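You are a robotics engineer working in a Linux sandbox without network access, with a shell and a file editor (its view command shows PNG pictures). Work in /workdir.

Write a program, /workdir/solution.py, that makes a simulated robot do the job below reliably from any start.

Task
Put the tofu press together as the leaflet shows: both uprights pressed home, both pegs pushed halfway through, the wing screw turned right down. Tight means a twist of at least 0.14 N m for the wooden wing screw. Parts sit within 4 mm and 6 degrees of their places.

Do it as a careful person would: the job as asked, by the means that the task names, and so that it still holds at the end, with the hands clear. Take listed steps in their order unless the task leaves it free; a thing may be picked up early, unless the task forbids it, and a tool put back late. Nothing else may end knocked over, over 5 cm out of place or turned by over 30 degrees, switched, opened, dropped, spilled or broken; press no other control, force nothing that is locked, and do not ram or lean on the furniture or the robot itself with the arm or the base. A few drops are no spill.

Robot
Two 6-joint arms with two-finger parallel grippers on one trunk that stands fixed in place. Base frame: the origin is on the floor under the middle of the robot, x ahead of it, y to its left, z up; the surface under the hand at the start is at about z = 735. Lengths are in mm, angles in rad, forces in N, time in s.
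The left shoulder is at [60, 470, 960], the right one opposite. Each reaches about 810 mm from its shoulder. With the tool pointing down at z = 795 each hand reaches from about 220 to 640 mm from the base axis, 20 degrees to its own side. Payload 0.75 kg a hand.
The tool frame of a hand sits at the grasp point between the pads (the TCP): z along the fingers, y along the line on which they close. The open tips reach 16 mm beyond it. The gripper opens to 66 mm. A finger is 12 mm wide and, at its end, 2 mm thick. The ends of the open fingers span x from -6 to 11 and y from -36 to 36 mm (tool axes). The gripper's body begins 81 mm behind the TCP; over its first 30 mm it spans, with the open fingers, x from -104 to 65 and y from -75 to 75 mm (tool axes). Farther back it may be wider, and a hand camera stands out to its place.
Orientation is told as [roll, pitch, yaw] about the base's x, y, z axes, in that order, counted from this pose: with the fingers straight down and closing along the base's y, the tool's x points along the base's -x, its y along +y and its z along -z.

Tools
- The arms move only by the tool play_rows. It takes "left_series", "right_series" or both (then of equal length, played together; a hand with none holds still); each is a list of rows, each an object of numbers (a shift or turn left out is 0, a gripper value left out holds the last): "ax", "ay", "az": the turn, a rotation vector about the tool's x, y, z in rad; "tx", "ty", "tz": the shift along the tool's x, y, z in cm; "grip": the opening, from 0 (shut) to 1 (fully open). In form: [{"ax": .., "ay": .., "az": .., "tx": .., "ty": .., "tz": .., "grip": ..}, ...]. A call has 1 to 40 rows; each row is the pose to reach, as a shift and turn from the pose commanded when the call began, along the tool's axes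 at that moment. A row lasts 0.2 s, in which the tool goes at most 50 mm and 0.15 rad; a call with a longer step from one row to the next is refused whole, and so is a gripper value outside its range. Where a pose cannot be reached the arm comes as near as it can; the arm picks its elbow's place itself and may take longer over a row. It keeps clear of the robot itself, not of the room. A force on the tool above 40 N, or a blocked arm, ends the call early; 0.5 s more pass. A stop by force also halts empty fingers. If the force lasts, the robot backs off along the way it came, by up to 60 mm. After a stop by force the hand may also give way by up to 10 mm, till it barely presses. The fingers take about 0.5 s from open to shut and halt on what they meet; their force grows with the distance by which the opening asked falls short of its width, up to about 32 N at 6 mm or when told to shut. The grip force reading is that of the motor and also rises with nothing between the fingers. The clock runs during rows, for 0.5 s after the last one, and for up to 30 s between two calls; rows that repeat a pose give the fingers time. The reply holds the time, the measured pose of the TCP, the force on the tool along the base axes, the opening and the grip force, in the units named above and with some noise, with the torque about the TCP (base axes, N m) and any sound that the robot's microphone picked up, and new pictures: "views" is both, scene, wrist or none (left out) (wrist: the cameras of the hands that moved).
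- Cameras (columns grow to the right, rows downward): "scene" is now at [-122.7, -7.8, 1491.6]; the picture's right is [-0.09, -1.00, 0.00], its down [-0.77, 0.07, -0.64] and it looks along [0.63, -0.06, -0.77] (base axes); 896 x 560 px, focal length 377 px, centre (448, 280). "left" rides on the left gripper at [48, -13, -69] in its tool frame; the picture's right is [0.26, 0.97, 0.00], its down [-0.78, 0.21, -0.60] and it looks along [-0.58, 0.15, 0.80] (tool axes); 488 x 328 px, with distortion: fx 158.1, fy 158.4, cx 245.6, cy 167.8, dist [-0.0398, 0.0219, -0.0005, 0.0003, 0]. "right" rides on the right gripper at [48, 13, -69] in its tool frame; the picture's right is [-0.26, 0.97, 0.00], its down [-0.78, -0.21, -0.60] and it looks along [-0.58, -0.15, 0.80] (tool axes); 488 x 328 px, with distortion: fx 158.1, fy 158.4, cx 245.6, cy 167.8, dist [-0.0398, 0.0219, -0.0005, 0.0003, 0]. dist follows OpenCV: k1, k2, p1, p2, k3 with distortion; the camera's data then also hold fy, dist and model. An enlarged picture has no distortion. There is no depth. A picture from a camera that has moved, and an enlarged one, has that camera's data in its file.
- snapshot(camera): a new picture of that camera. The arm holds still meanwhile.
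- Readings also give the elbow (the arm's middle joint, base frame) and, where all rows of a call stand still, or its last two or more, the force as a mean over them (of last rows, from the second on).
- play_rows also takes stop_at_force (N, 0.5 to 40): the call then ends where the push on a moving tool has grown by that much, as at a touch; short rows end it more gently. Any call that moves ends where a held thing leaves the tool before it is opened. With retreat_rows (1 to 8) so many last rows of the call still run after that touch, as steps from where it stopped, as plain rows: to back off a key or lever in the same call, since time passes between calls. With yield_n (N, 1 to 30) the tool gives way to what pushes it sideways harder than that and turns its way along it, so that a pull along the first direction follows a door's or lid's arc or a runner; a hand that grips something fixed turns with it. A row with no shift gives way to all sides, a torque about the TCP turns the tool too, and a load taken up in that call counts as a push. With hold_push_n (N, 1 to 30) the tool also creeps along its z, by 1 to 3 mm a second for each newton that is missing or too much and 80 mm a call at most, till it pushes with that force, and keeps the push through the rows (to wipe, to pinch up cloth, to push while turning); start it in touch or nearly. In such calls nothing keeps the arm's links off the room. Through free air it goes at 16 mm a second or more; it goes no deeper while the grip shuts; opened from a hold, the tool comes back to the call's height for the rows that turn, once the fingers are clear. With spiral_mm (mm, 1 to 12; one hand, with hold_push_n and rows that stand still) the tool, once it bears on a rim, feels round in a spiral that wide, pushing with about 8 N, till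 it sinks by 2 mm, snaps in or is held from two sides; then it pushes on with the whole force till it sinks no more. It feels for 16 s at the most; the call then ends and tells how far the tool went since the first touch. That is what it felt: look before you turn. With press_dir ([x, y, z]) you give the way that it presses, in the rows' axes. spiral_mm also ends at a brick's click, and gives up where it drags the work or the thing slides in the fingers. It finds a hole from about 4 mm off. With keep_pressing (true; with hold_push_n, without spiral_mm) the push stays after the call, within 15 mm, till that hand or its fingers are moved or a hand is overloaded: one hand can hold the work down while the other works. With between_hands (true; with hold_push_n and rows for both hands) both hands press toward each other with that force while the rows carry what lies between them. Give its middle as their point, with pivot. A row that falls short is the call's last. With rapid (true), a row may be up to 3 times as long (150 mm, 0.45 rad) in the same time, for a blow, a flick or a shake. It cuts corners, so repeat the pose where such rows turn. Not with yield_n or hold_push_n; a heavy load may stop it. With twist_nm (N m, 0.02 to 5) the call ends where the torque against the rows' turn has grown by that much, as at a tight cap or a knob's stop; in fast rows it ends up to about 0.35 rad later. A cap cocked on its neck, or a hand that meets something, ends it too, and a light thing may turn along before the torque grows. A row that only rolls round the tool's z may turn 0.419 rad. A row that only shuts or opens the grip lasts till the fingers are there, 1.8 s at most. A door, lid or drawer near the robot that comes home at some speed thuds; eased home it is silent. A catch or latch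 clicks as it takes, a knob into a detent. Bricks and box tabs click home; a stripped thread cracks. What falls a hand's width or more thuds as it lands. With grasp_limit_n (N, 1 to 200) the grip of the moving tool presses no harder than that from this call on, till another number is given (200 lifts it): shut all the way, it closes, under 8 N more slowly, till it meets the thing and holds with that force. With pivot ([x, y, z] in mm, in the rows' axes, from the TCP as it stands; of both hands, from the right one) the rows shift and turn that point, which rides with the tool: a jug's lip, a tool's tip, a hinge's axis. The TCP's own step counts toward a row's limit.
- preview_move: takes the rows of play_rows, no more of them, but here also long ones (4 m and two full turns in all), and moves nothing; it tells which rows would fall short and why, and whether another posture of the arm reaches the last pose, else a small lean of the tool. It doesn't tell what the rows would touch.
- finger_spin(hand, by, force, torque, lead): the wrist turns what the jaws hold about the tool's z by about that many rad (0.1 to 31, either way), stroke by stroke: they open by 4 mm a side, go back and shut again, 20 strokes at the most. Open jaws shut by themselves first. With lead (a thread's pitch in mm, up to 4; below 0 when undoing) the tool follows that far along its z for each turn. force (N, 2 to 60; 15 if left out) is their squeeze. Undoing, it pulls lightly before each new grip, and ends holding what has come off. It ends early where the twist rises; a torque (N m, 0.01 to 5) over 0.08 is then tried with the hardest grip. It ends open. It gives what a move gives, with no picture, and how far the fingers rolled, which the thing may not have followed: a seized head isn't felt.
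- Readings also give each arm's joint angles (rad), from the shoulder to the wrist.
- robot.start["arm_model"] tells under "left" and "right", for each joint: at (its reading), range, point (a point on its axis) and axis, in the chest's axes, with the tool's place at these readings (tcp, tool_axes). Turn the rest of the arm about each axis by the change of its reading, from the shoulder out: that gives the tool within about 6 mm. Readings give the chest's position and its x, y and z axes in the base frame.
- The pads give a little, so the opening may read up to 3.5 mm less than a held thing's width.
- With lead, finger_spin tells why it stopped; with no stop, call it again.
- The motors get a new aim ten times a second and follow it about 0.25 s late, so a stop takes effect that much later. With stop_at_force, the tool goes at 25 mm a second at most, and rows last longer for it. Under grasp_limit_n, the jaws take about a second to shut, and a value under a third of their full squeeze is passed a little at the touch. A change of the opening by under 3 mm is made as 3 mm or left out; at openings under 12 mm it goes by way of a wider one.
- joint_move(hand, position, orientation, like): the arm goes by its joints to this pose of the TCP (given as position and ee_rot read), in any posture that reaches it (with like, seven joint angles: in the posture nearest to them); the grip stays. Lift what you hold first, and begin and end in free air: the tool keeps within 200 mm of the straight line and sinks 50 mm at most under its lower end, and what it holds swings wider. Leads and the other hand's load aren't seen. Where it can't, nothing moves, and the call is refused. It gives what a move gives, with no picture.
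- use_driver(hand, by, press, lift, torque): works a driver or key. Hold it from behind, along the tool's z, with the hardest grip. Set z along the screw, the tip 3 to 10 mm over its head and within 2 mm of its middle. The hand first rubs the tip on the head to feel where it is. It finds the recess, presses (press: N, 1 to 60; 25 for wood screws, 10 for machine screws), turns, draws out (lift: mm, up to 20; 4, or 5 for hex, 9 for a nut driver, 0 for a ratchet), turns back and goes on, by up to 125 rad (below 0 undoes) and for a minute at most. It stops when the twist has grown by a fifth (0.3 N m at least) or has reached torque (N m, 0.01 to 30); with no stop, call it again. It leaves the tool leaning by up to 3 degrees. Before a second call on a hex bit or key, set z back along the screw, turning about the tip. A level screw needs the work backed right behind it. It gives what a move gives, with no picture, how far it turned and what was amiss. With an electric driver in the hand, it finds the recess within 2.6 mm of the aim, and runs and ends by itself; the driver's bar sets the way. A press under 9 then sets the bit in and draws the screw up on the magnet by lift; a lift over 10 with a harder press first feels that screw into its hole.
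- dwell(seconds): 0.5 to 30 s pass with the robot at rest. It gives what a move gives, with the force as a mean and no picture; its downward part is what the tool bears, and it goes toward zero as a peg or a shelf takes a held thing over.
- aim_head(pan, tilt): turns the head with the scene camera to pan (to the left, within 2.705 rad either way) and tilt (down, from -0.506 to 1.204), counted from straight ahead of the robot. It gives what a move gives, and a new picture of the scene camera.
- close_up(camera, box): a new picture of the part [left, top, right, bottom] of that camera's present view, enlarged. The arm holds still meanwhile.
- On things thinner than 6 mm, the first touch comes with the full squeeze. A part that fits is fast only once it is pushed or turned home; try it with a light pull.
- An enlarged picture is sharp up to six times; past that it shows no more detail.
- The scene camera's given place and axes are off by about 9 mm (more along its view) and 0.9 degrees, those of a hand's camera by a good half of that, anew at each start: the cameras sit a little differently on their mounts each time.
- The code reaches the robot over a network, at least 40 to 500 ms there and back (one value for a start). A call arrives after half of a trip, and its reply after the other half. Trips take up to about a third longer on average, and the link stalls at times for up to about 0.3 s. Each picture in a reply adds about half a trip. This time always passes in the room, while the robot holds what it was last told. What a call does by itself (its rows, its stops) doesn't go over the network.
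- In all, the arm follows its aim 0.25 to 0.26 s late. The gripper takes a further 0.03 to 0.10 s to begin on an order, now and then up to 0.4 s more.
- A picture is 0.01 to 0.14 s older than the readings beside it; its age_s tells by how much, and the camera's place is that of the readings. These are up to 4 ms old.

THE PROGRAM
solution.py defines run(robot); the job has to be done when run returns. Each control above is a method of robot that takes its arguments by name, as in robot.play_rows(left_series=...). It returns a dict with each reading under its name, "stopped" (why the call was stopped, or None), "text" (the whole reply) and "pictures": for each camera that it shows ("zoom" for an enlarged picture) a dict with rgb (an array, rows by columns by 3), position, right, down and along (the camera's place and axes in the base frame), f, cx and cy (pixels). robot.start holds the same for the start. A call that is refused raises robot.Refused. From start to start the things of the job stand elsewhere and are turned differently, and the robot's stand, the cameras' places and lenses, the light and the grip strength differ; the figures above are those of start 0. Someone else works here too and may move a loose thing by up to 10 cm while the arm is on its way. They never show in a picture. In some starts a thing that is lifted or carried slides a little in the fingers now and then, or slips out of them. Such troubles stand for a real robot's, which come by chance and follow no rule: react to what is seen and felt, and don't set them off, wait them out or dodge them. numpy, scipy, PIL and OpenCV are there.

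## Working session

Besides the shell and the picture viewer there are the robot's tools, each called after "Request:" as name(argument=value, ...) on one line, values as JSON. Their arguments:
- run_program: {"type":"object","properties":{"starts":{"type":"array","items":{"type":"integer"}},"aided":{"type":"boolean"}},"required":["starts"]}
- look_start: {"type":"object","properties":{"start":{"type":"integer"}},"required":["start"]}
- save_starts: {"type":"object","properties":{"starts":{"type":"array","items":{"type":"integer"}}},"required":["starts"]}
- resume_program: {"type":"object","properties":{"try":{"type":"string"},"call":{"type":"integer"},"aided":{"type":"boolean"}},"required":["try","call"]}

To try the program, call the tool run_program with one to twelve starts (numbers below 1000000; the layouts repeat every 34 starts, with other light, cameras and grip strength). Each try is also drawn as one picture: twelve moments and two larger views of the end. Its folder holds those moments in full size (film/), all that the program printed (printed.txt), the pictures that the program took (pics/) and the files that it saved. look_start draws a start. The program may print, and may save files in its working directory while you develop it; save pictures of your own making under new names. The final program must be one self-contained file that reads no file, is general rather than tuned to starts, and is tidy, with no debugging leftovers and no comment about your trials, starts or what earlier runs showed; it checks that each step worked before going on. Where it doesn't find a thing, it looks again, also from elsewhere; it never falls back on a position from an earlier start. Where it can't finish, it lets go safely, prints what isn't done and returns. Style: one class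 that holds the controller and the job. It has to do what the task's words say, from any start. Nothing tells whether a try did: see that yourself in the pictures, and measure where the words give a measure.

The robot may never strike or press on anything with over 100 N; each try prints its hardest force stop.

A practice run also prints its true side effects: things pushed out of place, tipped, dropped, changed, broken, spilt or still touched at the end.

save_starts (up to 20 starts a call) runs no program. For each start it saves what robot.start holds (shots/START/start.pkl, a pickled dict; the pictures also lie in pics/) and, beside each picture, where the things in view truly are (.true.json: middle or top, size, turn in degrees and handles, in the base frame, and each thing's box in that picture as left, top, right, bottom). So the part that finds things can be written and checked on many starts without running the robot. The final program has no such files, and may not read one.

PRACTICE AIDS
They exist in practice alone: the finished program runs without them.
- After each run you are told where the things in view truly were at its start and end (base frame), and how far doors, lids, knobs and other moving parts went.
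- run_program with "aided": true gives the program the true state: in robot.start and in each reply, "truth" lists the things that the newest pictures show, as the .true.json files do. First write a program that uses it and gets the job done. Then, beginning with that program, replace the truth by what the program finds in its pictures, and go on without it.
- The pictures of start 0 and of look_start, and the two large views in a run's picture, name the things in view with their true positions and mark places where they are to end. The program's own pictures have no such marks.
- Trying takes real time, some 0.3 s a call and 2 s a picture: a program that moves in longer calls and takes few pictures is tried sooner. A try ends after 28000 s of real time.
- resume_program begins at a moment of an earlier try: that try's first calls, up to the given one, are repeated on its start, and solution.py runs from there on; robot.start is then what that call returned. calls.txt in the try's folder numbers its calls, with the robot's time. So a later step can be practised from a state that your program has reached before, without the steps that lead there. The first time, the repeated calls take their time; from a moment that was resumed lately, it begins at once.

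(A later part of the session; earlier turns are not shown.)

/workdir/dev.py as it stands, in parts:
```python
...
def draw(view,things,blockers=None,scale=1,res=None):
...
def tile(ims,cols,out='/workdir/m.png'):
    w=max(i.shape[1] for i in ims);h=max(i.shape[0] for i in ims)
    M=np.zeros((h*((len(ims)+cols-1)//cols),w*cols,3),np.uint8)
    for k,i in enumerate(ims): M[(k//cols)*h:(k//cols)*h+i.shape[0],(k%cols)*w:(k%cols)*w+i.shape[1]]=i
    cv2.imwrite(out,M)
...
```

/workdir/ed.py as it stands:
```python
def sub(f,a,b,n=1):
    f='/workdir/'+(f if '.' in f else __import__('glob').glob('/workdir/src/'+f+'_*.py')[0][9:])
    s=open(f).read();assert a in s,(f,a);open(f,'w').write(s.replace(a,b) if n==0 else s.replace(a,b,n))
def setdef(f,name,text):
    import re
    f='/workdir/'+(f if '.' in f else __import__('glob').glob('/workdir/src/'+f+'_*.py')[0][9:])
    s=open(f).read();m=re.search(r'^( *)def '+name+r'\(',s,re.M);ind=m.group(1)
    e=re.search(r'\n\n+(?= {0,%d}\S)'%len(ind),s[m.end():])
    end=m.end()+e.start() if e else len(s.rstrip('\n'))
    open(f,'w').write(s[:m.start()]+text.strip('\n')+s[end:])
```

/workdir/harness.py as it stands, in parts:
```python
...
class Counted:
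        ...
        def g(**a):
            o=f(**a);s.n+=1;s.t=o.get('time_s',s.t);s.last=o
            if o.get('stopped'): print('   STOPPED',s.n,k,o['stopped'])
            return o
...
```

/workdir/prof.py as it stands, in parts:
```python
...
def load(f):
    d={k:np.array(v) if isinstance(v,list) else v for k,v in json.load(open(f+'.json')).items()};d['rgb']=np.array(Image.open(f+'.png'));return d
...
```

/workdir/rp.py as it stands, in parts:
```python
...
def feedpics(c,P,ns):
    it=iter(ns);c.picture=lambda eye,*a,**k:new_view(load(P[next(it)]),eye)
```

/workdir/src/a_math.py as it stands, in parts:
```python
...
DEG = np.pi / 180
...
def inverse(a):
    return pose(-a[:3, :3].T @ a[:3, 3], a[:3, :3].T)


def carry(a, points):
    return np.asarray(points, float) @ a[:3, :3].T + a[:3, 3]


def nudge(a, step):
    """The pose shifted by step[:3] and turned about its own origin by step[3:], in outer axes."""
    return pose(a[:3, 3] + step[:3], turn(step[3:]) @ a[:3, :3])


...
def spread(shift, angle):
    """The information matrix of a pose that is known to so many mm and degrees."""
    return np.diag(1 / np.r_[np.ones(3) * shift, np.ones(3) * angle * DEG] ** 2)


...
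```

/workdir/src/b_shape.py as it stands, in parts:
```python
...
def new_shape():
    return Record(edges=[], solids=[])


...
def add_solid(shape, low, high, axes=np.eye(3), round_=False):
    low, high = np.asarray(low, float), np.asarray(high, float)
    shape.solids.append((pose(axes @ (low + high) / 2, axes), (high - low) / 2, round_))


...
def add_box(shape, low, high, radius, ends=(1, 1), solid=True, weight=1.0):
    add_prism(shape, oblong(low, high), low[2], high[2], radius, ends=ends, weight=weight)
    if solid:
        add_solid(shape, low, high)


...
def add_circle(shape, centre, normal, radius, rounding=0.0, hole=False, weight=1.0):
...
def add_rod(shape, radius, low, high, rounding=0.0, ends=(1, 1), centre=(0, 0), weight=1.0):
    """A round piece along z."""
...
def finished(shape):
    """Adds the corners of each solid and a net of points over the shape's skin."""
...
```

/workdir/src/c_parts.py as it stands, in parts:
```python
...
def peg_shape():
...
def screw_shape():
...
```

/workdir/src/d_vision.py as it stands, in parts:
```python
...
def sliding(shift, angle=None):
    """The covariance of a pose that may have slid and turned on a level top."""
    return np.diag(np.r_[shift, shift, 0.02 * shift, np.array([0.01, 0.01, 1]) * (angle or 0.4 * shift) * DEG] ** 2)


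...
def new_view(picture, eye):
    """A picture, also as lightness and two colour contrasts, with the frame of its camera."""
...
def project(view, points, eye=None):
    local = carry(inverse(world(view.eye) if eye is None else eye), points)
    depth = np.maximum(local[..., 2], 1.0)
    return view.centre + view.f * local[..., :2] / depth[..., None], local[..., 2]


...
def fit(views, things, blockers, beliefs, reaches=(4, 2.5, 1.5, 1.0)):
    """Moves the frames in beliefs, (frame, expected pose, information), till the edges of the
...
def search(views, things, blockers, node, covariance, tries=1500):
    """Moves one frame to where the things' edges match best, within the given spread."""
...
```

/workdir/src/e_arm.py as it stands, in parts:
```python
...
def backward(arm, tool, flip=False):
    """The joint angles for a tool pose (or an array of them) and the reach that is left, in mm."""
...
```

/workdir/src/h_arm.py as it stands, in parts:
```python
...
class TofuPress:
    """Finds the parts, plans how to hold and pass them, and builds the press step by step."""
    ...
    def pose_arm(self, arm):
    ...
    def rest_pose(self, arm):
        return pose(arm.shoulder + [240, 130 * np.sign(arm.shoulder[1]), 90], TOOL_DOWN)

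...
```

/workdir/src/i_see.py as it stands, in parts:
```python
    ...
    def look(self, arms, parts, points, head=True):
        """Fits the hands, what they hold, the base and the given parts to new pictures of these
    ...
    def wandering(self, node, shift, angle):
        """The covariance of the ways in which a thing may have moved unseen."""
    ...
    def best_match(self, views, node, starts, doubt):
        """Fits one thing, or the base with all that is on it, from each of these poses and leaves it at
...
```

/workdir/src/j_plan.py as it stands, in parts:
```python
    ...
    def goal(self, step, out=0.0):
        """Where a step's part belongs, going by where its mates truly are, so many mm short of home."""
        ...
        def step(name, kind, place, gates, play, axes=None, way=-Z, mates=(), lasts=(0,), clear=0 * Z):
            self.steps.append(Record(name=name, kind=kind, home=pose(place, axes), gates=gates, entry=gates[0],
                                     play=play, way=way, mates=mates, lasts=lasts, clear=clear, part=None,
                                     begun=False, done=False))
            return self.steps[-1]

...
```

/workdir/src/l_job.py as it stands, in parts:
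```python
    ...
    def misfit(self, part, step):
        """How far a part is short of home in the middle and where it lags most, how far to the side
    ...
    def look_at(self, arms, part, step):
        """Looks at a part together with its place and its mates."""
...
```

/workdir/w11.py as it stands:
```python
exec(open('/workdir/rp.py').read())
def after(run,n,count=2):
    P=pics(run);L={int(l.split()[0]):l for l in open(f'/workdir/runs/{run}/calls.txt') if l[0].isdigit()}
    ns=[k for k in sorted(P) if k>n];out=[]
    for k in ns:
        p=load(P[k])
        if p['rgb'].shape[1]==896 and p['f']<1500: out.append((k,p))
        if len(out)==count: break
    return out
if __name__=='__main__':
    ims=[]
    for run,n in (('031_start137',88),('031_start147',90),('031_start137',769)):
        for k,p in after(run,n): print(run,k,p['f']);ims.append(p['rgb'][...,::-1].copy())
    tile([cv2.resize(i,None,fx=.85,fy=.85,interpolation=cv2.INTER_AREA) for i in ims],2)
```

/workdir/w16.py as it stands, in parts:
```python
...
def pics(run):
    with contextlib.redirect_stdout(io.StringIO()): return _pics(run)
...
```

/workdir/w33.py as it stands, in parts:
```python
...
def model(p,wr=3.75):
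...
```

Request:
resume_program(try="040_start207", call=610)

```text
start 207: the program ran to its end; ended at 1295 s after 141 calls; force stops 0; side effects: none; picture: runs/042_start207/film.png
truly, at the start (base frame, mm): long mould side middle [625.0, 220.0, 780.0], turned -90.0 degrees; short mould side middle [510.0, 220.0, 777.0], turned -90.0 degrees; locking peg middle [385.0, -280.0, 761.0], turned -90.0 degrees; long mould side middle [570.0, 220.0, 780.0], turned -90.0 degrees; short mould side middle [455.0, 220.0, 777.0], turned -90.0 degrees; locking peg middle [385.0, -335.0, 761.0], turned -90.0 degrees; pressing plate middle [505.0, -325.0, 766.0], turned -90.0 degrees; pressure block middle [468.0, -587.0, 757.0], turned -178.0 degrees; press beam middle [618.0, -385.0, 759.0], turned -90.0 degrees; press upright middle [294.0, 339.0, 751.0], turned 180.0 degrees; press upright middle [340.0, 231.0, 760.0], turned 118.0 degrees; wooden wing screw middle [344.0, -427.0, 762.0], turned 78.0 degrees; tofu press board middle [490.0, -80.0, 753.0], turned -90.0 degrees; tofu press base middle [540.0, -80.0, 759.0], turned -90.0 degrees
truly, at the end (base frame, mm): long mould side middle [491.0, -80.0, 798.0], turned -90.0 degrees; short mould side middle [542.0, -144.0, 801.0], turned -180.0 degrees; locking peg middle [540.0, 28.0, 876.0], turned 90.0 degrees; long mould side middle [591.0, -79.0, 798.0], turned -90.0 degrees; short mould side middle [541.0, -14.0, 801.0], turned 1.0 degrees; locking peg middle [541.0, -188.0, 876.0], turned -90.0 degrees; pressing plate middle [542.0, -80.0, 790.0], turned -90.0 degrees; pressure block middle [543.0, -79.0, 809.0], turned -162.0 degrees; press beam middle [542.0, -79.0,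 859.0], turned -90.0 degrees; press upright middle [541.0, 28.0, 824.0], turned 90.0 degrees; press upright middle [541.0, -188.0, 824.0], turned 90.0 degrees; wooden wing screw middle [344.0, -427.0, 762.0], turned 78.0 degrees; six-dot tile middle [308.0, 610.0, 740.0], turned -1.0 degrees; seven-dot tile middle [278.0, 610.0, 740.0], turned 0.0 degrees; five-dot tile middle [339.0, 610.0, 740.0], turned 0.0 degrees; nine-dot tile middle [248.0, 610.0, 740.0], turned 0.0 degrees
aside 0.3 askew 0.1
---- drawn back
  look 667 all 0.96 base 0.99 0.0/0.0 | peg 2.5/0.7 0.98
  look 668 all 0.96 base 0.99 0.0/0.0 | peg 0.0/0.0 0.97 | upright 0.0/0.0 0.95
 PUSH right peg: out 28.0 lag 28.0 aside 0.8 askew 0.7
  look 671 all 0.94 base 0.83 0.0/0.0 | tool 0.6/0.3 | peg 0.2/0.1 0.93
  look 674 all 0.95 base 0.89 0.0/0.0 | tool 0.4/0.2 | peg 0.2/0.2 0.96
  grasp 676 right w8.0 gap 7.3 F32.8 tilt 80
 held right peg: out -0.2 lag -0.2 aside 0.8 askew 0.1
  look 684 all 0.95 base 0.99 0.1/0.0 | peg 2.4/0.6 0.95
  look 685 all 0.96 base 0.99 0.0/0.0 | peg 0.0/0.1 0.95 | upright 0.0/0.0 0.93
 PUSH right peg: out -2.7 lag -2.6 aside 0.6 askew 0.6
  look 688 all 0.96 base 0.67 0.0/0.0 | tool 0.5/0.2 | peg 0.1/0.1 0.96
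  look 691 all 0.96 base 0.04 0.1/0.0 | tool 0.5/0.0 | peg 0.1/0.1 0.97
  grasp 694 right w8.0 gap 7.3 F33.4 tilt 70
 held right peg: out -0.2 lag -0.2 aside 0.9 askew 0.1
  look 700 all 0.96 base 0.99 0.0/0.0 | peg 0.3/0.1 0.95
  look 701 all 0.96 base 0.99 0.0/0.0 | peg 0.0/0.1 0.96 | upright 0.0/0.0 0.97
 DONE right peg: out -0.2 lag -0.2 aside 0.7 askew 0.1
 PUSH right peg: out -25.2 lag -25.2 aside 0.7 askew 0.1
  look 704 all 0.96 base 0.06 0.0/0.0 | tool 0.2/0.1 | peg 0.1/0.0 0.96
  look 708 all 0.96 base 0.05 0.0/0.0 | tool 0.3/0.1 | peg 0.1/0.1 0.97
  grasp 711 right w8.0 gap 7.3 F33.2 tilt 80
 held right peg: out 0.8 lag 0.8 aside 0.5 askew 0.1
---- drawn back
  look 717 all 0.96 base 0.99 0.1/0.0 | peg 2.4/0.7 0.97
  look 718 all 0.96 base 0.99 0.0/0.0 | peg 0.0/0.0 0.97 | upright 0.0/0.0 0.97
 PUSH right peg: out 28.2 lag 28.2 aside 0.8 askew 0.7
  look 721 all 0.94 base 0.81 0.0/0.0 | tool 0.6/0.3 | peg 0.2/0.1 0.91
  look 725 all 0.94 base 0.72 0.0/0.0 | tool 0.3/0.2 | peg 0.2/0.2 0.95
  grasp 728 right w8.0 gap 7.3 F32.7 tilt 80
 held right peg: out -0.2 lag -0.1 aside 0.8 askew 0.4
  look 735 all 0.96 base 0.99 0.1/0.0 | peg 2.9/0.2 0.96
  look 736 all 0.96 base 0.99 0.0/0.0 | peg 0.1/0.1 0.96 | upright 0.0/0.0 0.97
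 PUSH right peg: out -3.1 lag -3.0 aside 0.6 askew 0.3
  look 739 all 0.96 base 0.11 0.0/0.0 | tool 0.4/0.2 | peg 0.1/0.0 0.98
  look 742 all 0.96 base 0.04 0.0/0.0 | tool 0.3/0.1 | peg 0.1/0.0 0.97
  grasp 744 right w8.0 gap 7.3 F33.0 tilt 70
 held right peg: out 0.0 lag 0.0 aside 0.3 askew 0.1
  look 750 all 0.96 base 0.99 0.0/0.0 | peg 0.4/0.4 0.95
  look 751 all 0.96 base 0.99 0.0/0.0 | peg 0.0/0.1 0.96 | upright 0.0/0.0 0.93
 DONE right peg: out 0.1 lag 0.1 aside 0.7 askew 0.4
base [545.  -67.8 771.2]
```

```bash
cd /workdir && export OMP_NUM_THREADS=1 OPENBLAS_NUM_THREADS=1 && python3 - <<'E'
from ed import *
setdef('l','bed_in','''    def bedded(self, step, out):
        """A peg's pose on the base as it lies in its hole, tipped by its weight if its middle is outside."""
        tip = -2.7 * DEG * np.sign(out) * (abs(out) > 14)
        drop = 0.6 + abs(tip) * (abs(out) - 12)
        return nudge(inverse(self.base.local) @ self.goal(step, out), np.r_[-drop * Z, tip * Y])

    def bed_in(self, step):
        """Finds in a picture how far a peg is in its hole."""
        part, outs = step.part, (self.misfit(step.part, step).out, 26, 13, 0, -13)
        starts, doubt = [self.bedded(step, out) for out in outs], self.wandering(part, 5, 1)
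        part.local, part.doubt = starts[0], doubt
        seen = self.look([], [part], np.vstack([carry(self.goal(step, out), part.shape.skin) for out in outs]))
        if seen.share(part) < 0.85:
            self.best_match(seen.views, part, [part.local] + starts, doubt)
''')
E
python3 build.py; sed -n '/^def nudge/,/^def shifted/p' src/a_math.py; cat w30.py | head -30; cat rp.py | head -40
```

```text
def nudge(a, step):
    """The pose shifted by step[:3] and turned about its own origin by step[3:], in outer axes."""
    return pose(a[:3, 3] + step[:3], turn(step[3:]) @ a[:3, :3])


def shifted(a, shift):
exec(open('/workdir/w11.py').read().split("\nif __name__")[0])
import re,sys
np.set_printoptions(precision=2,suppress=True,linewidth=200)
L=[('036_start189','left peg',541,541),('036_start189','left peg',856,860),('036_start189','left peg',886,886)]
for run in ('036_start209','036_start184','032_start178','032_start182','032_start190','030_start106','030_start109','030_start135'):
    txt=open(f'runs/{run}/printed.txt').read()
    for m in re.finditer(r'DONE (left peg|right peg).*\n== ck (\d+)',txt): L.append((run,m[1],int(m[2]),int(m[2])))
for run,name,n0,n in L:
    P=pics(run);c=ck(f'{run}/ck_{n0}.pkl');step=[s for s in c.steps if s.name==name][0];part=step.part;part.shape=peg_shape()
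    for a in c.arms: a.q=backward(a,c.rest_pose(a))[0];c.pose_arm(a)
    o=c.misfit(part,step).out
    feedpics(c,P,[n,n]);c.look=lambda *a,**k:TofuPress.look(c,*a,**k);c.best_match=lambda *a:TofuPress.best_match(c,*a)
    c.bed_in(step);r=c.look_at([],part,step);m=c.misfit(part,step)
    print(run,name,n,f'{o:.1f} -> out {m.out:.1f} aside {m.aside:.1f} askew {m.askew/DEG:.1f} share {r.share(part):.2f} seen {r.seen(part):.0f}')
exec(open('/workdir/prof.py').read().split("if __name__")[0])
def pics(run):
    L=[l.split() for l in open(f'/workdir/runs/{run}/calls.txt') if l[0].isdigit()];ns=[int(l[0]) for l in L if l[-1]=='close_up']
    fs=sorted(glob.glob(f'/workdir/runs/{run}/pics/*zoom.png'),key=lambda f:int(f.split('/')[-1].split('_')[0]))
    print(len(ns),len(fs));return dict(zip(ns,[f[:-4] for f in fs]))
def at(c,log,n):
    for m,side,q0,t,q,*_ in log:
        if m<=n: a=c.arms[side=='right'];a.q=q
    for a in c.arms: c.pose_arm(a)
def feedpics(c,P,ns):
    it=iter(ns);c.picture=lambda eye,*a,**k:new_view(load(P[next(it)]),eye)
```

```bash
cd /workdir && export OMP_NUM_THREADS=1 OPENBLAS_NUM_THREADS=1 && cat > w36.py <<'E'
exec(open('/workdir/w11.py').read().split("\nif __name__")[0])
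import re,sys
np.set_printoptions(precision=2,suppress=True,linewidth=200)
for run in ('039_start207','039_start204','036_start209','036_start184','032_start178','032_start182','032_start190','030_start106','030_start109','030_start135','030_start132'):
    txt=open(f'runs/{run}/printed.txt').read()
    m=re.search(r'held right peg: out (2[\d.]+).*\n  look (\d+).*\n(?:.*\n)*? PUSH right peg: out ([\d.]+)(?:.*\n)*?== ck (\d+)',txt)
    if not m: continue
    f=re.search(r'## right peg(?:.*\n)*?== ck (\d+) fetched',txt)
    P=pics(run);c=ck(f'{run}/ck_{f[1]}.pkl');step=c.steps[10];n=int(m[2])
    arm=[a for a in c.arms if a.held][0];part=arm.held;arm.held=None;part.shape=peg_shape();step.home[2,3]=105.1
    part.parent=c.base;part.step=step;step.part=part;part.home=step.home;part.local=inverse(c.base.local)@c.goal(step,float(m[1]))
    for a in c.arms: a.q=backward(a,c.rest_pose(a))[0];c.pose_arm(a)
    c.base.doubt=sliding(1.0)
    feedpics(c,P,[n,n]);c.look=lambda *a,**k:TofuPress.look(c,*a,**k);c.best_match=lambda *a:TofuPress.best_match(c,*a)
    c.bed_in(step);r=c.look_at([],part,step);q=c.misfit(part,step)
    print(run,n,'held',m[1],'old',m[3],f'-> out {q.out:.1f} aside {q.aside:.1f} askew {q.askew/DEG:.1f} share {r.share(part):.2f} seen {r.seen(part):.0f}')
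E
python3 w36.py | grep -v '^[0-9]* [0-9]*$'
```

```text
039_start207 610 held 25.1 old 26.7 -> out 24.4 aside 1.2 askew 2.8 share 0.98 seen 50
039_start204 595 held 25.8 old 27.1 -> out 24.7 aside 1.3 askew 2.7 share 0.99 seen 52
036_start209 530 held 25.6 old 27.6 -> out 25.5 aside 1.3 askew 2.7 share 0.97 seen 52
036_start184 607 held 26.3 old 27.4 -> out 25.3 aside 1.3 askew 2.7 share 1.00 seen 52
032_start178 640 held 27.1 old 27.7 -> out 25.5 aside 1.4 askew 2.8 share 0.98 seen 52
032_start182 596 held 26.4 old 29.3 -> out 26.9 aside 1.2 askew 2.7 share 0.98 seen 52
032_start190 649 held 26.1 old 28.2 -> out 26.0 aside 1.4 askew 2.8 share 0.98 seen 52
030_start106 568 held 25.7 old 27.2 -> out 25.2 aside 1.2 askew 2.8 share 0.99 seen 52
030_start109 596 held 26.7 old 29.7 -> out 27.2 aside 1.5 askew 2.7 share 0.97 seen 54
030_start135 546 held 26.2 old 28.0 -> out 26.0 aside 1.3 askew 2.7 share 0.98 seen 52
030_start132 582 held 26.2 old 27.8 -> out 25.7 aside 1.2 askew 2.9 share 0.98 seen 52
```

```bash
cd /workdir && export OMP_NUM_THREADS=1 OPENBLAS_NUM_THREADS=1 && python3 - <<'E'
s=open('w33.py').read()
s=s.replace("""m=re.search(r'== ck (\\d+) [^\\n]*\\n## wing screw(.*?)grasp.*?== ck (\\d+) fetched',txt,re.S)""","""m=re.search(r'== ck (\\d+) [^\\n]*\\n## wing screw(.*?)grasp.*?== ck (\\d+) fetched',txt,re.S)
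    if not m or 'trouble' in m[2]: print('skip',run);continue""")
open('w33.py','w').write(s)
E
python3 w33.py; sed -n '/^def fit/,/^def search/p' src/d_vision.py | head -110
```

```text
319 319
skip 039_start231
369 369
307 307
309 309
314 314
346 346
373 373
353 353
skip 030_start106
349 349
310 310
40
def fit(views, things, blockers, beliefs, reaches=(4, 2.5, 1.5, 1.0)):
    """Moves the frames in beliefs, (frame, expected pose, information), till the edges of the
    things lie on those in the pictures. Tells the covariance and how well each thing matches."""
    free = [b[0] for b in beliefs]
    groups, normal = [], np.eye(6 * len(free))
    for reach in reaches:
        solids = solids_of(blockers)
        groups = [visible_edges(v, t, solids, 1.0 + 0.3 * reach) for v in views for t in things]
        groups = [g for g in groups if len(g.pixels)]
        for g in groups:
            find_edges(g, reach)
        for tight in (0.5, 0.35, 0.25):
            normal, pull = np.zeros((6 * len(free),) * 2), np.zeros(6 * len(free))
            for k, (node, expected, information) in enumerate(beliefs):
                part = slice(6 * k, 6 * k + 6)
                normal[part, part] += information
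                pull[part] += information @ gap(node.local, expected)
            for g in groups:
                miss, rows = edge_rows(g, free)
                width = np.maximum(tight * reach * g.scale, 0.5)
                noise = 0.5 ** 2 + (0.35 * g.scale) ** 2 + 0.3 * width ** 2
                weight = g.weight * g.strength / (1 + (miss / width) ** 2) ** 1.5 / noise * 0.5
                normal += rows.T @ (rows * weight[:, None])
                pull += rows.T @ (miss * weight)
                g.miss = miss
            if free:
                step = np.linalg.solve(normal, pull)
                for k, node in enumerate(free):
                    node.local = nudge(node.local, step[6 * k:6 * k + 6])
    matched, seen = {}, {}
    for g in groups:
        good = (g.strength > 0) * np.exp(-(g.miss / np.maximum(0.9 * g.scale, 1.2)) ** 2)
        matched[id(g.node)] = matched.get(id(g.node), 0) + (good * g.weight).sum()
        seen[id(g.node)] = seen.get(id(g.node), 0) + g.weight.sum()
    return Record(covariance=np.linalg.inv(normal),
                  seen=lambda *nodes: sum(seen.get(id(n), 0) for n in nodes),
                  share=lambda *nodes: (sum(matched.get(id(n), 0) for n in nodes)
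                                        / max(sum(seen.get(id(n), 0) for n in nodes), 8)))


def slope_maps(view, blur):
    """The strength of the picture's edges by direction, smeared over so many pixels."""
    if blur not in view.slopes:
        dx, dy = (cv2.Sobel(view.image, cv2.CV_32F, *d, scale=1 / 8) for d in ((1, 0), (0, 1)))
        xx, yy, xy = (dx * dx).sum(2), (dy * dy).sum(2), (dx * dy).sum(2)
        size = np.sqrt(xx + yy)
        bearing = 0.5 * np.arctan2(2 * xy, xx - yy)
        size = np.clip((size - 0.015) / 0.06, 0, 1)
        disc = cv2.getStructuringElement(cv2.MORPH_ELLIPSE, (2 * (blur // 2) + 1,) * 2)
        maps = []
        for k in range(8):
            layer = size * np.maximum(np.cos(2 * (bearing - k * np.pi / 8)), 0) ** 3
            layer = cv2.dilate(cv2.blur(layer.astype(np.float32), (3, 3)), disc)
            maps.append(cv2.GaussianBlur(layer, (0, 0), 0.5 * blur))
        view.slopes[blur] = np.array(maps)
    return view.slopes[blur]


def edge_score(view, blur, pixels, normal):
    """The edge strength under samples at these pixels (any leading axes), none outside the picture."""
    maps = slope_maps(view, blur)
    layer = np.round(np.arctan2(normal[..., 1], normal[..., 0]) * 8 / np.pi).astype(int) % 8
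    u, v = np.round(pixels[..., 0]).astype(int), np.round(pixels[..., 1]).astype(int)
    inside = (u >= 0) & (v >= 0) & (u < view.size[0]) & (v < view.size[1])
    return maps[layer, v.clip(0, view.size[1] - 1), u.clip(0, view.size[0] - 1)] * inside


def search(views, things, blockers, node, covariance, tries=1500):
```

```bash
cd /workdir && export OMP_NUM_THREADS=1 OPENBLAS_NUM_THREADS=1 && sed -n '/^def visible_edges/,/^def fit/p' src/d_vision.py | head -90; sed -n '/^def draw/,$p' dev.py | head -30
```

```text
def visible_edges(view, node, solids, margin=1.0):
    place, eye = world(node), world(view.eye)[:3, 3]
    o = outline_of(node.shape, carry(inverse(place), eye))
    points = carry(place, o.points)
    pixels, depth = project(view, points)
    keep = (depth > 15) & (pixels > 4).all(1) & (pixels < view.size - 5).all(1)
    keep[keep] = ~hidden(points[keep], eye, solids, np.where(solids.owner == id(node), -0.9, margin))
    along = unit(project(view, points[keep] + 0.5 * o.tangent[keep] @ place[:3, :3].T)[0] - pixels[keep])
    normal = np.c_[along[:, 1], -along[:, 0]]
    outward = project(view, points[keep] + 0.5 * o.outward[keep] @ place[:3, :3].T)[0] - pixels[keep]
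    normal *= np.where((normal * outward).sum(1) < 0, -1, 1)[:, None]
    return Record(view=view, node=node, local=o.points[keep], pixels=pixels[keep], normal=normal,
                  weight=o.weight[keep], scale=view.f / depth[keep], rim=o.rim[keep],
                  index=o.index[keep])


def sample(image, pixels):
    pixels = np.asarray(pixels, np.float32)
    flat = pixels.reshape(-1, 2)
    count = len(flat)
    flat = np.vstack([flat, np.zeros((-count % 512, 2), np.float32)]).reshape(-1, 512, 2)
    if not count:
        return np.zeros(pixels.shape[:-1] + image.shape[2:], np.float32)
    out = cv2.remap(image, flat, None, cv2.INTER_LINEAR, borderMode=cv2.BORDER_REPLICATE)
    return out.reshape((-1,) + image.shape[2:])[:count].reshape(pixels.shape[:-1] + image.shape[2:])


def find_edges(edges, reach):
    """Looks across each edge sample, reach mm either way, for the likeliest step in the picture."""
    window = np.clip(reach * edges.scale, 2.0, 40)
    steps = np.arange(-int(window.max()) - 5, int(window.max()) + 6)
    line = edges.pixels[:, None] + steps[None, :, None] * edges.normal[:, None]
    along = (edges.normal[:, ::-1] * [1, -1])[:, None] * np.clip(0.7 * edges.scale, 0.8, 2)[:, None, None]
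    profile = sum(sample(edges.view.smooth, line + k * along) for k in (-1, 0, 1)) / 3
    tones = np.log(profile + 25) @ CONTRASTS.T
    slope = np.linalg.norm(tones[:, 2:] - tones[:, :-2], axis=2)[:, 2:-2] / 2
    before, here, after = slope[:, :-2], slope[:, 1:-1], slope[:, 2:]
    steps = steps[4:-4]
    peak = (here >= before) & (here > after) & (here > 0.018) & (np.abs(steps) <= window[:, None] + 0.5)
    merit = peak * here / (here + 0.06) * np.exp(-(steps / window[:, None]) ** 2)
    best = merit.argmax(1)
    i = np.arange(len(best))
    near = profile[i[:, None], best[:, None] + 4 + np.arange(-3, 4)]
    change = np.diff(near, axis=1) @ CONTRASTS.T
    change = np.maximum((change * change[:, 2:4].sum(1, keepdims=True)).sum(2), 0) ** 2 + 1e-9
    edges.offset = steps[best] + change @ np.arange(-2.5, 3) / change.sum(1)
    edges.strength = np.where(merit[i, best] > 0, here[i, best] / (here[i, best] + 0.04), 0.0)
    edges.target = edges.pixels + edges.offset[:, None] * edges.normal


def edge_rows(edges, free):
    """How far each sample lies from its match, and how that changes with each free frame."""
    eye = world(edges.view.eye)
    points = carry(world(edges.node), edges.local)
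    pixels, depth = project(edges.view, points)
    miss = ((edges.target - pixels) * edges.normal).sum(1)
    lean = ((pixels - edges.view.centre) * edges.normal).sum(1)
    slope = (np.c_[edges.view.f * edges.normal, -lean] / depth[:, None]) @ eye[:3, :3].T
    rows = np.zeros((len(miss), 6 * len(free)))
    for k, node in enumerate(free):
        sign = among(node, lineage(edges.node)) - among(node, lineage(edges.view.eye))
        if sign:
            outer = np.eye(3) if node.parent is None else world(node.parent)[:3, :3]
            lever = np.cross(points - world(node)[:3, 3], slope)
            rows[:, 6 * k:6 * k + 6] = sign * np.c_[slope @ outer, lever @ outer]
    return miss, rows


def fit(views, things, blockers, beliefs, reaches=(4, 2.5, 1.5, 1.0)):
def draw(view,things,blockers=None,scale=1,res=None):
    im=cv2.resize(view.rgb[...,::-1].copy(),None,fx=scale,fy=scale,interpolation=cv2.INTER_CUBIC)
    S=solids_of(blockers if blockers is not None else things)
    for t in things:
        if view.eye.name not in getattr(t,'seen_by',(view.eye.name,)): continue
        g=visible_edges(view,t,S)
        if not len(g.pixels): continue
        find_edges(g,1.5)
        for p,o,s,sc,w in zip(g.pixels,g.offset,g.strength,g.scale,g.weight):
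            c=(0,255,0) if s>0 and abs(o)<max(1,.5*sc) else (0,0,255) if s>0 else (255,0,255)
            if w<.3: c=(255,255,0)
            cv2.circle(im,tuple(np.round(((p+.5)*scale-.5)*16).astype(int)),16,c,-1,cv2.LINE_AA,4)
    return im
def tile(ims,cols,out='/workdir/m.png'):
    w=max(i.shape[1] for i in ims);h=max(i.shape[0] for i in ims)
    M=np.zeros((h*((len(ims)+cols-1)//cols),w*cols,3),np.uint8)
    for k,i in enumerate(ims): M[(k//cols)*h:(k//cols)*h+i.shape[0],(k%cols)*w:(k%cols)*w+i.shape[1]]=i
    cv2.imwrite(out,M)
def ortho(view,O,U,V,ur,vr,s=5,grid=10):
    u=np.arange(ur[0],ur[1],1/s);v=np.arange(vr[0],vr[1],1/s)
    P=np.array(O)+u[None,:,None]*np.array(U)+v[:,None,None]*np.array(V)
    px=project(view,P)[0].astype(np.float32)
    im=cv2.remap(view.rgb[...,::-1].copy(),px,None,cv2.INTER_CUBIC);ov=im.copy()
    for a in range(int(np.ceil(ur[0]/grid))*grid,int(ur[1]),grid):
        x=int(round((a-ur[0])*s));cv2.line(ov,(x,0),(x,len(v)),(255,255,255));cv2.putText(im,str(a),(x-8,10),0,.33,(0,255,255))
    for a in range(int(np.ceil(vr[0]/grid))*grid,int(vr[1]),grid):
        y=int(round((a-vr[0])*s));cv2.line(ov,(0,y),(len(u),y),(255,255,255));cv2.putText(im,str(a),(0,y+3),0,.33,(0,255,255))
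    return cv2.addWeighted(im,.75,ov,.25,0)
```

```bash
cd /workdir && export OMP_NUM_THREADS=1 OPENBLAS_NUM_THREADS=1 && cat > w37.py <<'E'
exec(open('/workdir/w33.py').read().split("\nif __name__=='__main__':")[0])
D=pickle.load(open('screwviews.pkl','rb'))
S=[]
for a,b in zip(D[0::2],D[1::2]):
    S.append(Record(run=a[0],k=a[1],views=[new_view(load(x[2]),x[3]) for x in (a,b)],node=a[4],others=[],start=a[4].local.copy()))
def refit(s,shape,reaches=(2.5,1.5,1,1)):
    s.node.shape=shape;e=s.views[0].eye
    if not hasattr(s,'e0'): s.e0=e.local.copy()
    r=fit(s.views,[s.node],[s.node],[(s.node,s.node.local.copy(),spread(4,8)),(e,s.e0,spread(.5,.15))],reaches);return r.share(s.node)
def multi(s,shape):
    best=(0,None);rng=np.random.default_rng(0);p=s.node.local.copy()
    for k in range(12):
        s.node.local=nudge(p,rng.standard_normal(6)*np.r_[1.5,1.5,1.5,.07,.07,.07]*(k>0));sh=refit(s,shape,(4,2.5,1.5,1,1));best=max(best,(sh,s.node.local),key=lambda x:x[0])
    s.node.local=best[1];return refit(s,shape)
def show(shape,idx):
    ims=[]
    for i in idx:
        s=S[i];s.node.shape=shape
        for v in s.views[:1]:
            px=project(v,carry(s.node.local,shape.skin))[0];lo,hi=px.min(0)-12,px.max(0)+12;sc=520/(hi-lo).max()
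            im=draw(v,[s.node],[s.node],sc);lo=np.maximum(lo*sc,0).astype(int);ims.append(im[lo[1]:lo[1]+520,lo[0]:lo[0]+520])
    tile(ims,3)
if __name__=='__main__':
    old=screw_shape();new=model(p0)
    print('old',np.array([multi(s,old) for s in S]));P_old=[s.node.local for s in S]
    print('new',np.array([multi(s,new) for s in S]))
    pickle.dump([s.node.local for s in S],open('screwposes.pkl','wb'))
    show(new,[1,3,5,7,9,11,13,15,17])
E
time python3 w37.py
```

```text
old [0.67 0.62 0.78 0.78 0.79 0.83 0.68 0.68 0.81 0.82 0.61 0.66 0.75 0.75 0.7  0.66 0.76 0.78 0.62 0.61]
new [0.64 0.58 0.73 0.75 0.74 0.77 0.69 0.62 0.79 0.8  0.63 0.64 0.7  0.68 0.66 0.6  0.74 0.76 0.57 0.56]
real	0m15.846s
user	0m15.528s
sys	0m0.289s
```

View /workdir/m.png

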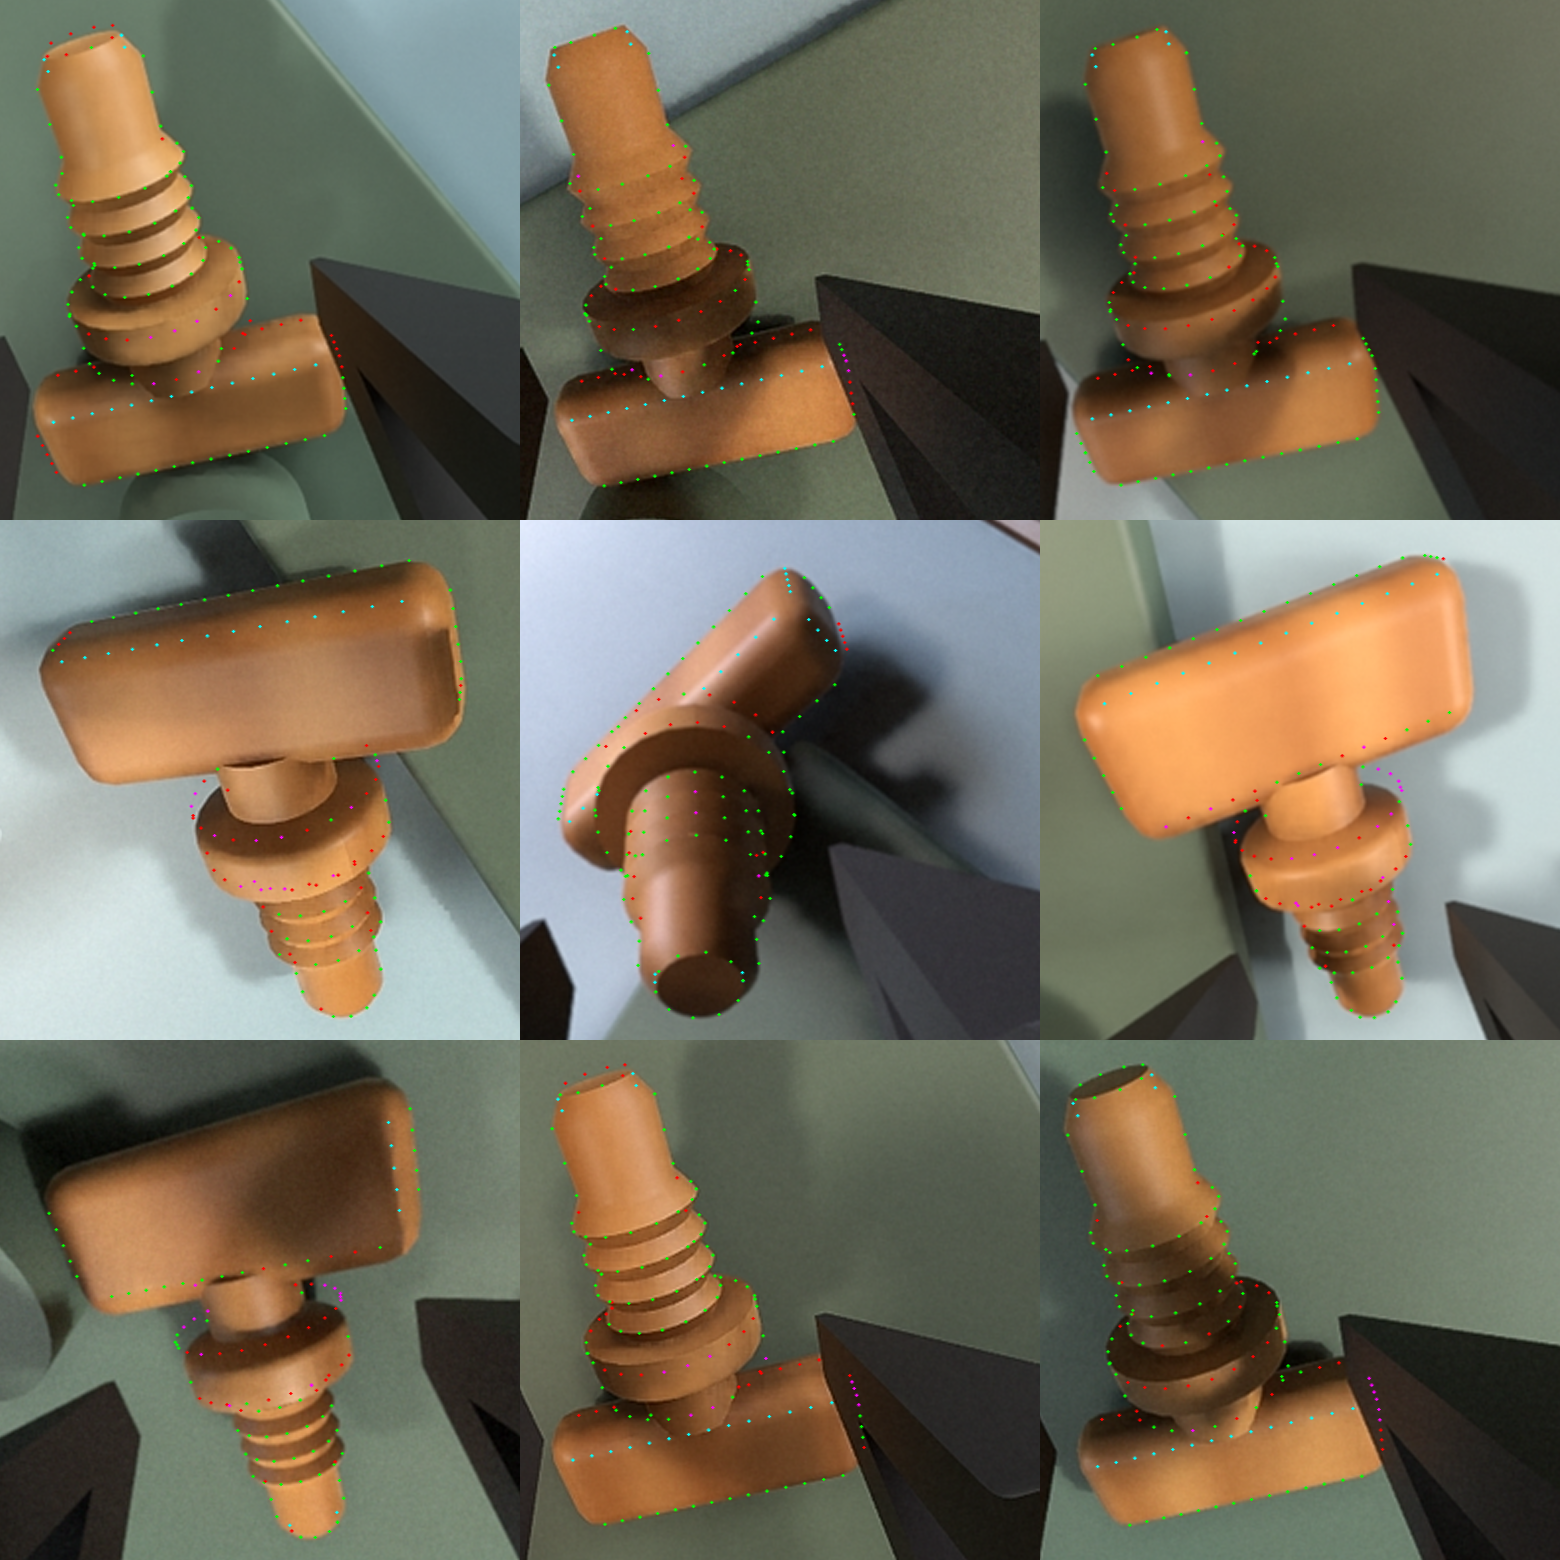

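```bash
cd /workdir && export OMP_NUM_THREADS=1 OPENBLAS_NUM_THREADS=1 && cat > w38.py <<'E'
exec(open('/workdir/w37.py').read().split("\nif __name__=='__main__':\n    old")[0])
def model(p):
    s=new_shape();g=Record(**p)
    add_box(s,(-g.wx,-g.wy,g.wz0),(g.wx,g.wy,35.5),g.wr)
    add_rod(s,g.neck,g.cz1,g.wz0,ends=(0,0),weight=.5)
    add_rod(s,g.cr,g.cz0,g.cz1,g.cround)
    for z in g.t1-5*np.arange(4):
        add_circle(s,(0,0,z),-Z,g.tr,weight=.5)
    add_solid(s,(-8.2,-8.2,-20),(8.2,8.2,g.cz0),round_=True)
    add_rod(s,g.pr,-32.5,-22,ends=(0,0))
    add_rod(s,5,-35.5,-32.5,ends=(0,0),weight=0)
    add_circle(s,(0,0,g.tz),-Z,g.tip,weight=1.5)
    return finished(s)
p=dict(wx=7.5,wy=27,wz0=14.5,wr=3.75,neck=8,cr=14,cz0=-2,cz1=6,cround=0.5,t1=-4.5,tr=9.2,pr=7,tz=-35.5,tip=5)
for s,P in zip(S,pickle.load(open('screwposes.pkl','rb'))): s.node.local=P
def score(p,keep=False):
    sh=model(p);out=[]
    for s in S:
        a,b=s.node.local,s.views[0].eye.local;out.append(refit(s,sh,(2,1.2,1)))
        if not keep: s.node.local,s.views[0].eye.local=a,b
    return np.mean(out)
sh=model(p);[multi(s,sh) for s in S]
for d in (1.0,0.6,0.4,0.25):
    best=score(p,True)
    for k in p:
        for sg in (1,-1):
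            moved=False
            while True:
                q={**p,k:max(p[k]+sg*d,0) if k in('cround',) else p[k]+sg*d};v=score(q)
                if v>best+0.001: best,p,moved=v,q,True
                else: break
            if moved: break
    print(d,f'{best:.3f}',{k:round(v,2) for k,v in p.items()},flush=True);sh=model(p);print(np.array([multi(s,sh) for s in S]))
pickle.dump([s.node.local for s in S],open('screwposes2.pkl','wb'))
show(sh,[1,3,5,7,9,11,13,15,17])
E
time python3 w38.py
```

```text
1.0 0.801 {'wx': 6.5, 'wy': 27, 'wz0': 14.5, 'wr': 3.75, 'neck': 8, 'cr': 14, 'cz0': -1.0, 'cz1': 5.0, 'cround': 0.5, 't1': -3.5, 'tr': 9.2, 'pr': 7, 'tz': -35.5, 'tip': 5}
[0.76 0.7  0.87 0.88 0.89 0.87 0.73 0.7  0.86 0.87 0.79 0.77 0.85 0.8  0.77 0.75 0.87 0.86 0.71 0.68]
0.6 0.816 {'wx': 6.5, 'wy': 27, 'wz0': 14.5, 'wr': 3.75, 'neck': 8, 'cr': 14, 'cz0': -1.6, 'cz1': 5.6, 'cround': 0.5, 't1': -3.5, 'tr': 9.2, 'pr': 7, 'tz': -35.5, 'tip': 5}
[0.77 0.7  0.9  0.89 0.91 0.87 0.77 0.72 0.85 0.87 0.83 0.79 0.87 0.82 0.81 0.74 0.89 0.88 0.74 0.7 ]
0.4 0.830 {'wx': 6.5, 'wy': 26.6, 'wz0': 14.1, 'wr': 3.75, 'neck': 8, 'cr': 14, 'cz0': -1.6, 'cz1': 5.6, 'cround': 0.5, 't1': -3.5, 'tr': 9.2, 'pr': 7, 'tz': -35.1, 'tip': 5}
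[0.77 0.7  0.92 0.88 0.92 0.88 0.79 0.74 0.88 0.89 0.85 0.82 0.89 0.82 0.82 0.75 0.9  0.88 0.76 0.73]
0.25 0.831 {'wx': 6.5, 'wy': 26.6, 'wz0': 14.1, 'wr': 3.75, 'neck': 8, 'cr': 14, 'cz0': -1.6, 'cz1': 5.6, 'cround': 0.75, 't1': -3.5, 'tr': 9.2, 'pr': 7, 'tz': -35.1, 'tip': 5}
[0.78 0.7  0.92 0.88 0.93 0.88 0.78 0.74 0.88 0.89 0.84 0.82 0.9  0.82 0.82 0.75 0.9  0.88 0.75 0.71]
real	1m7.371s
user	1m7.056s
sys	0m0.288s
```

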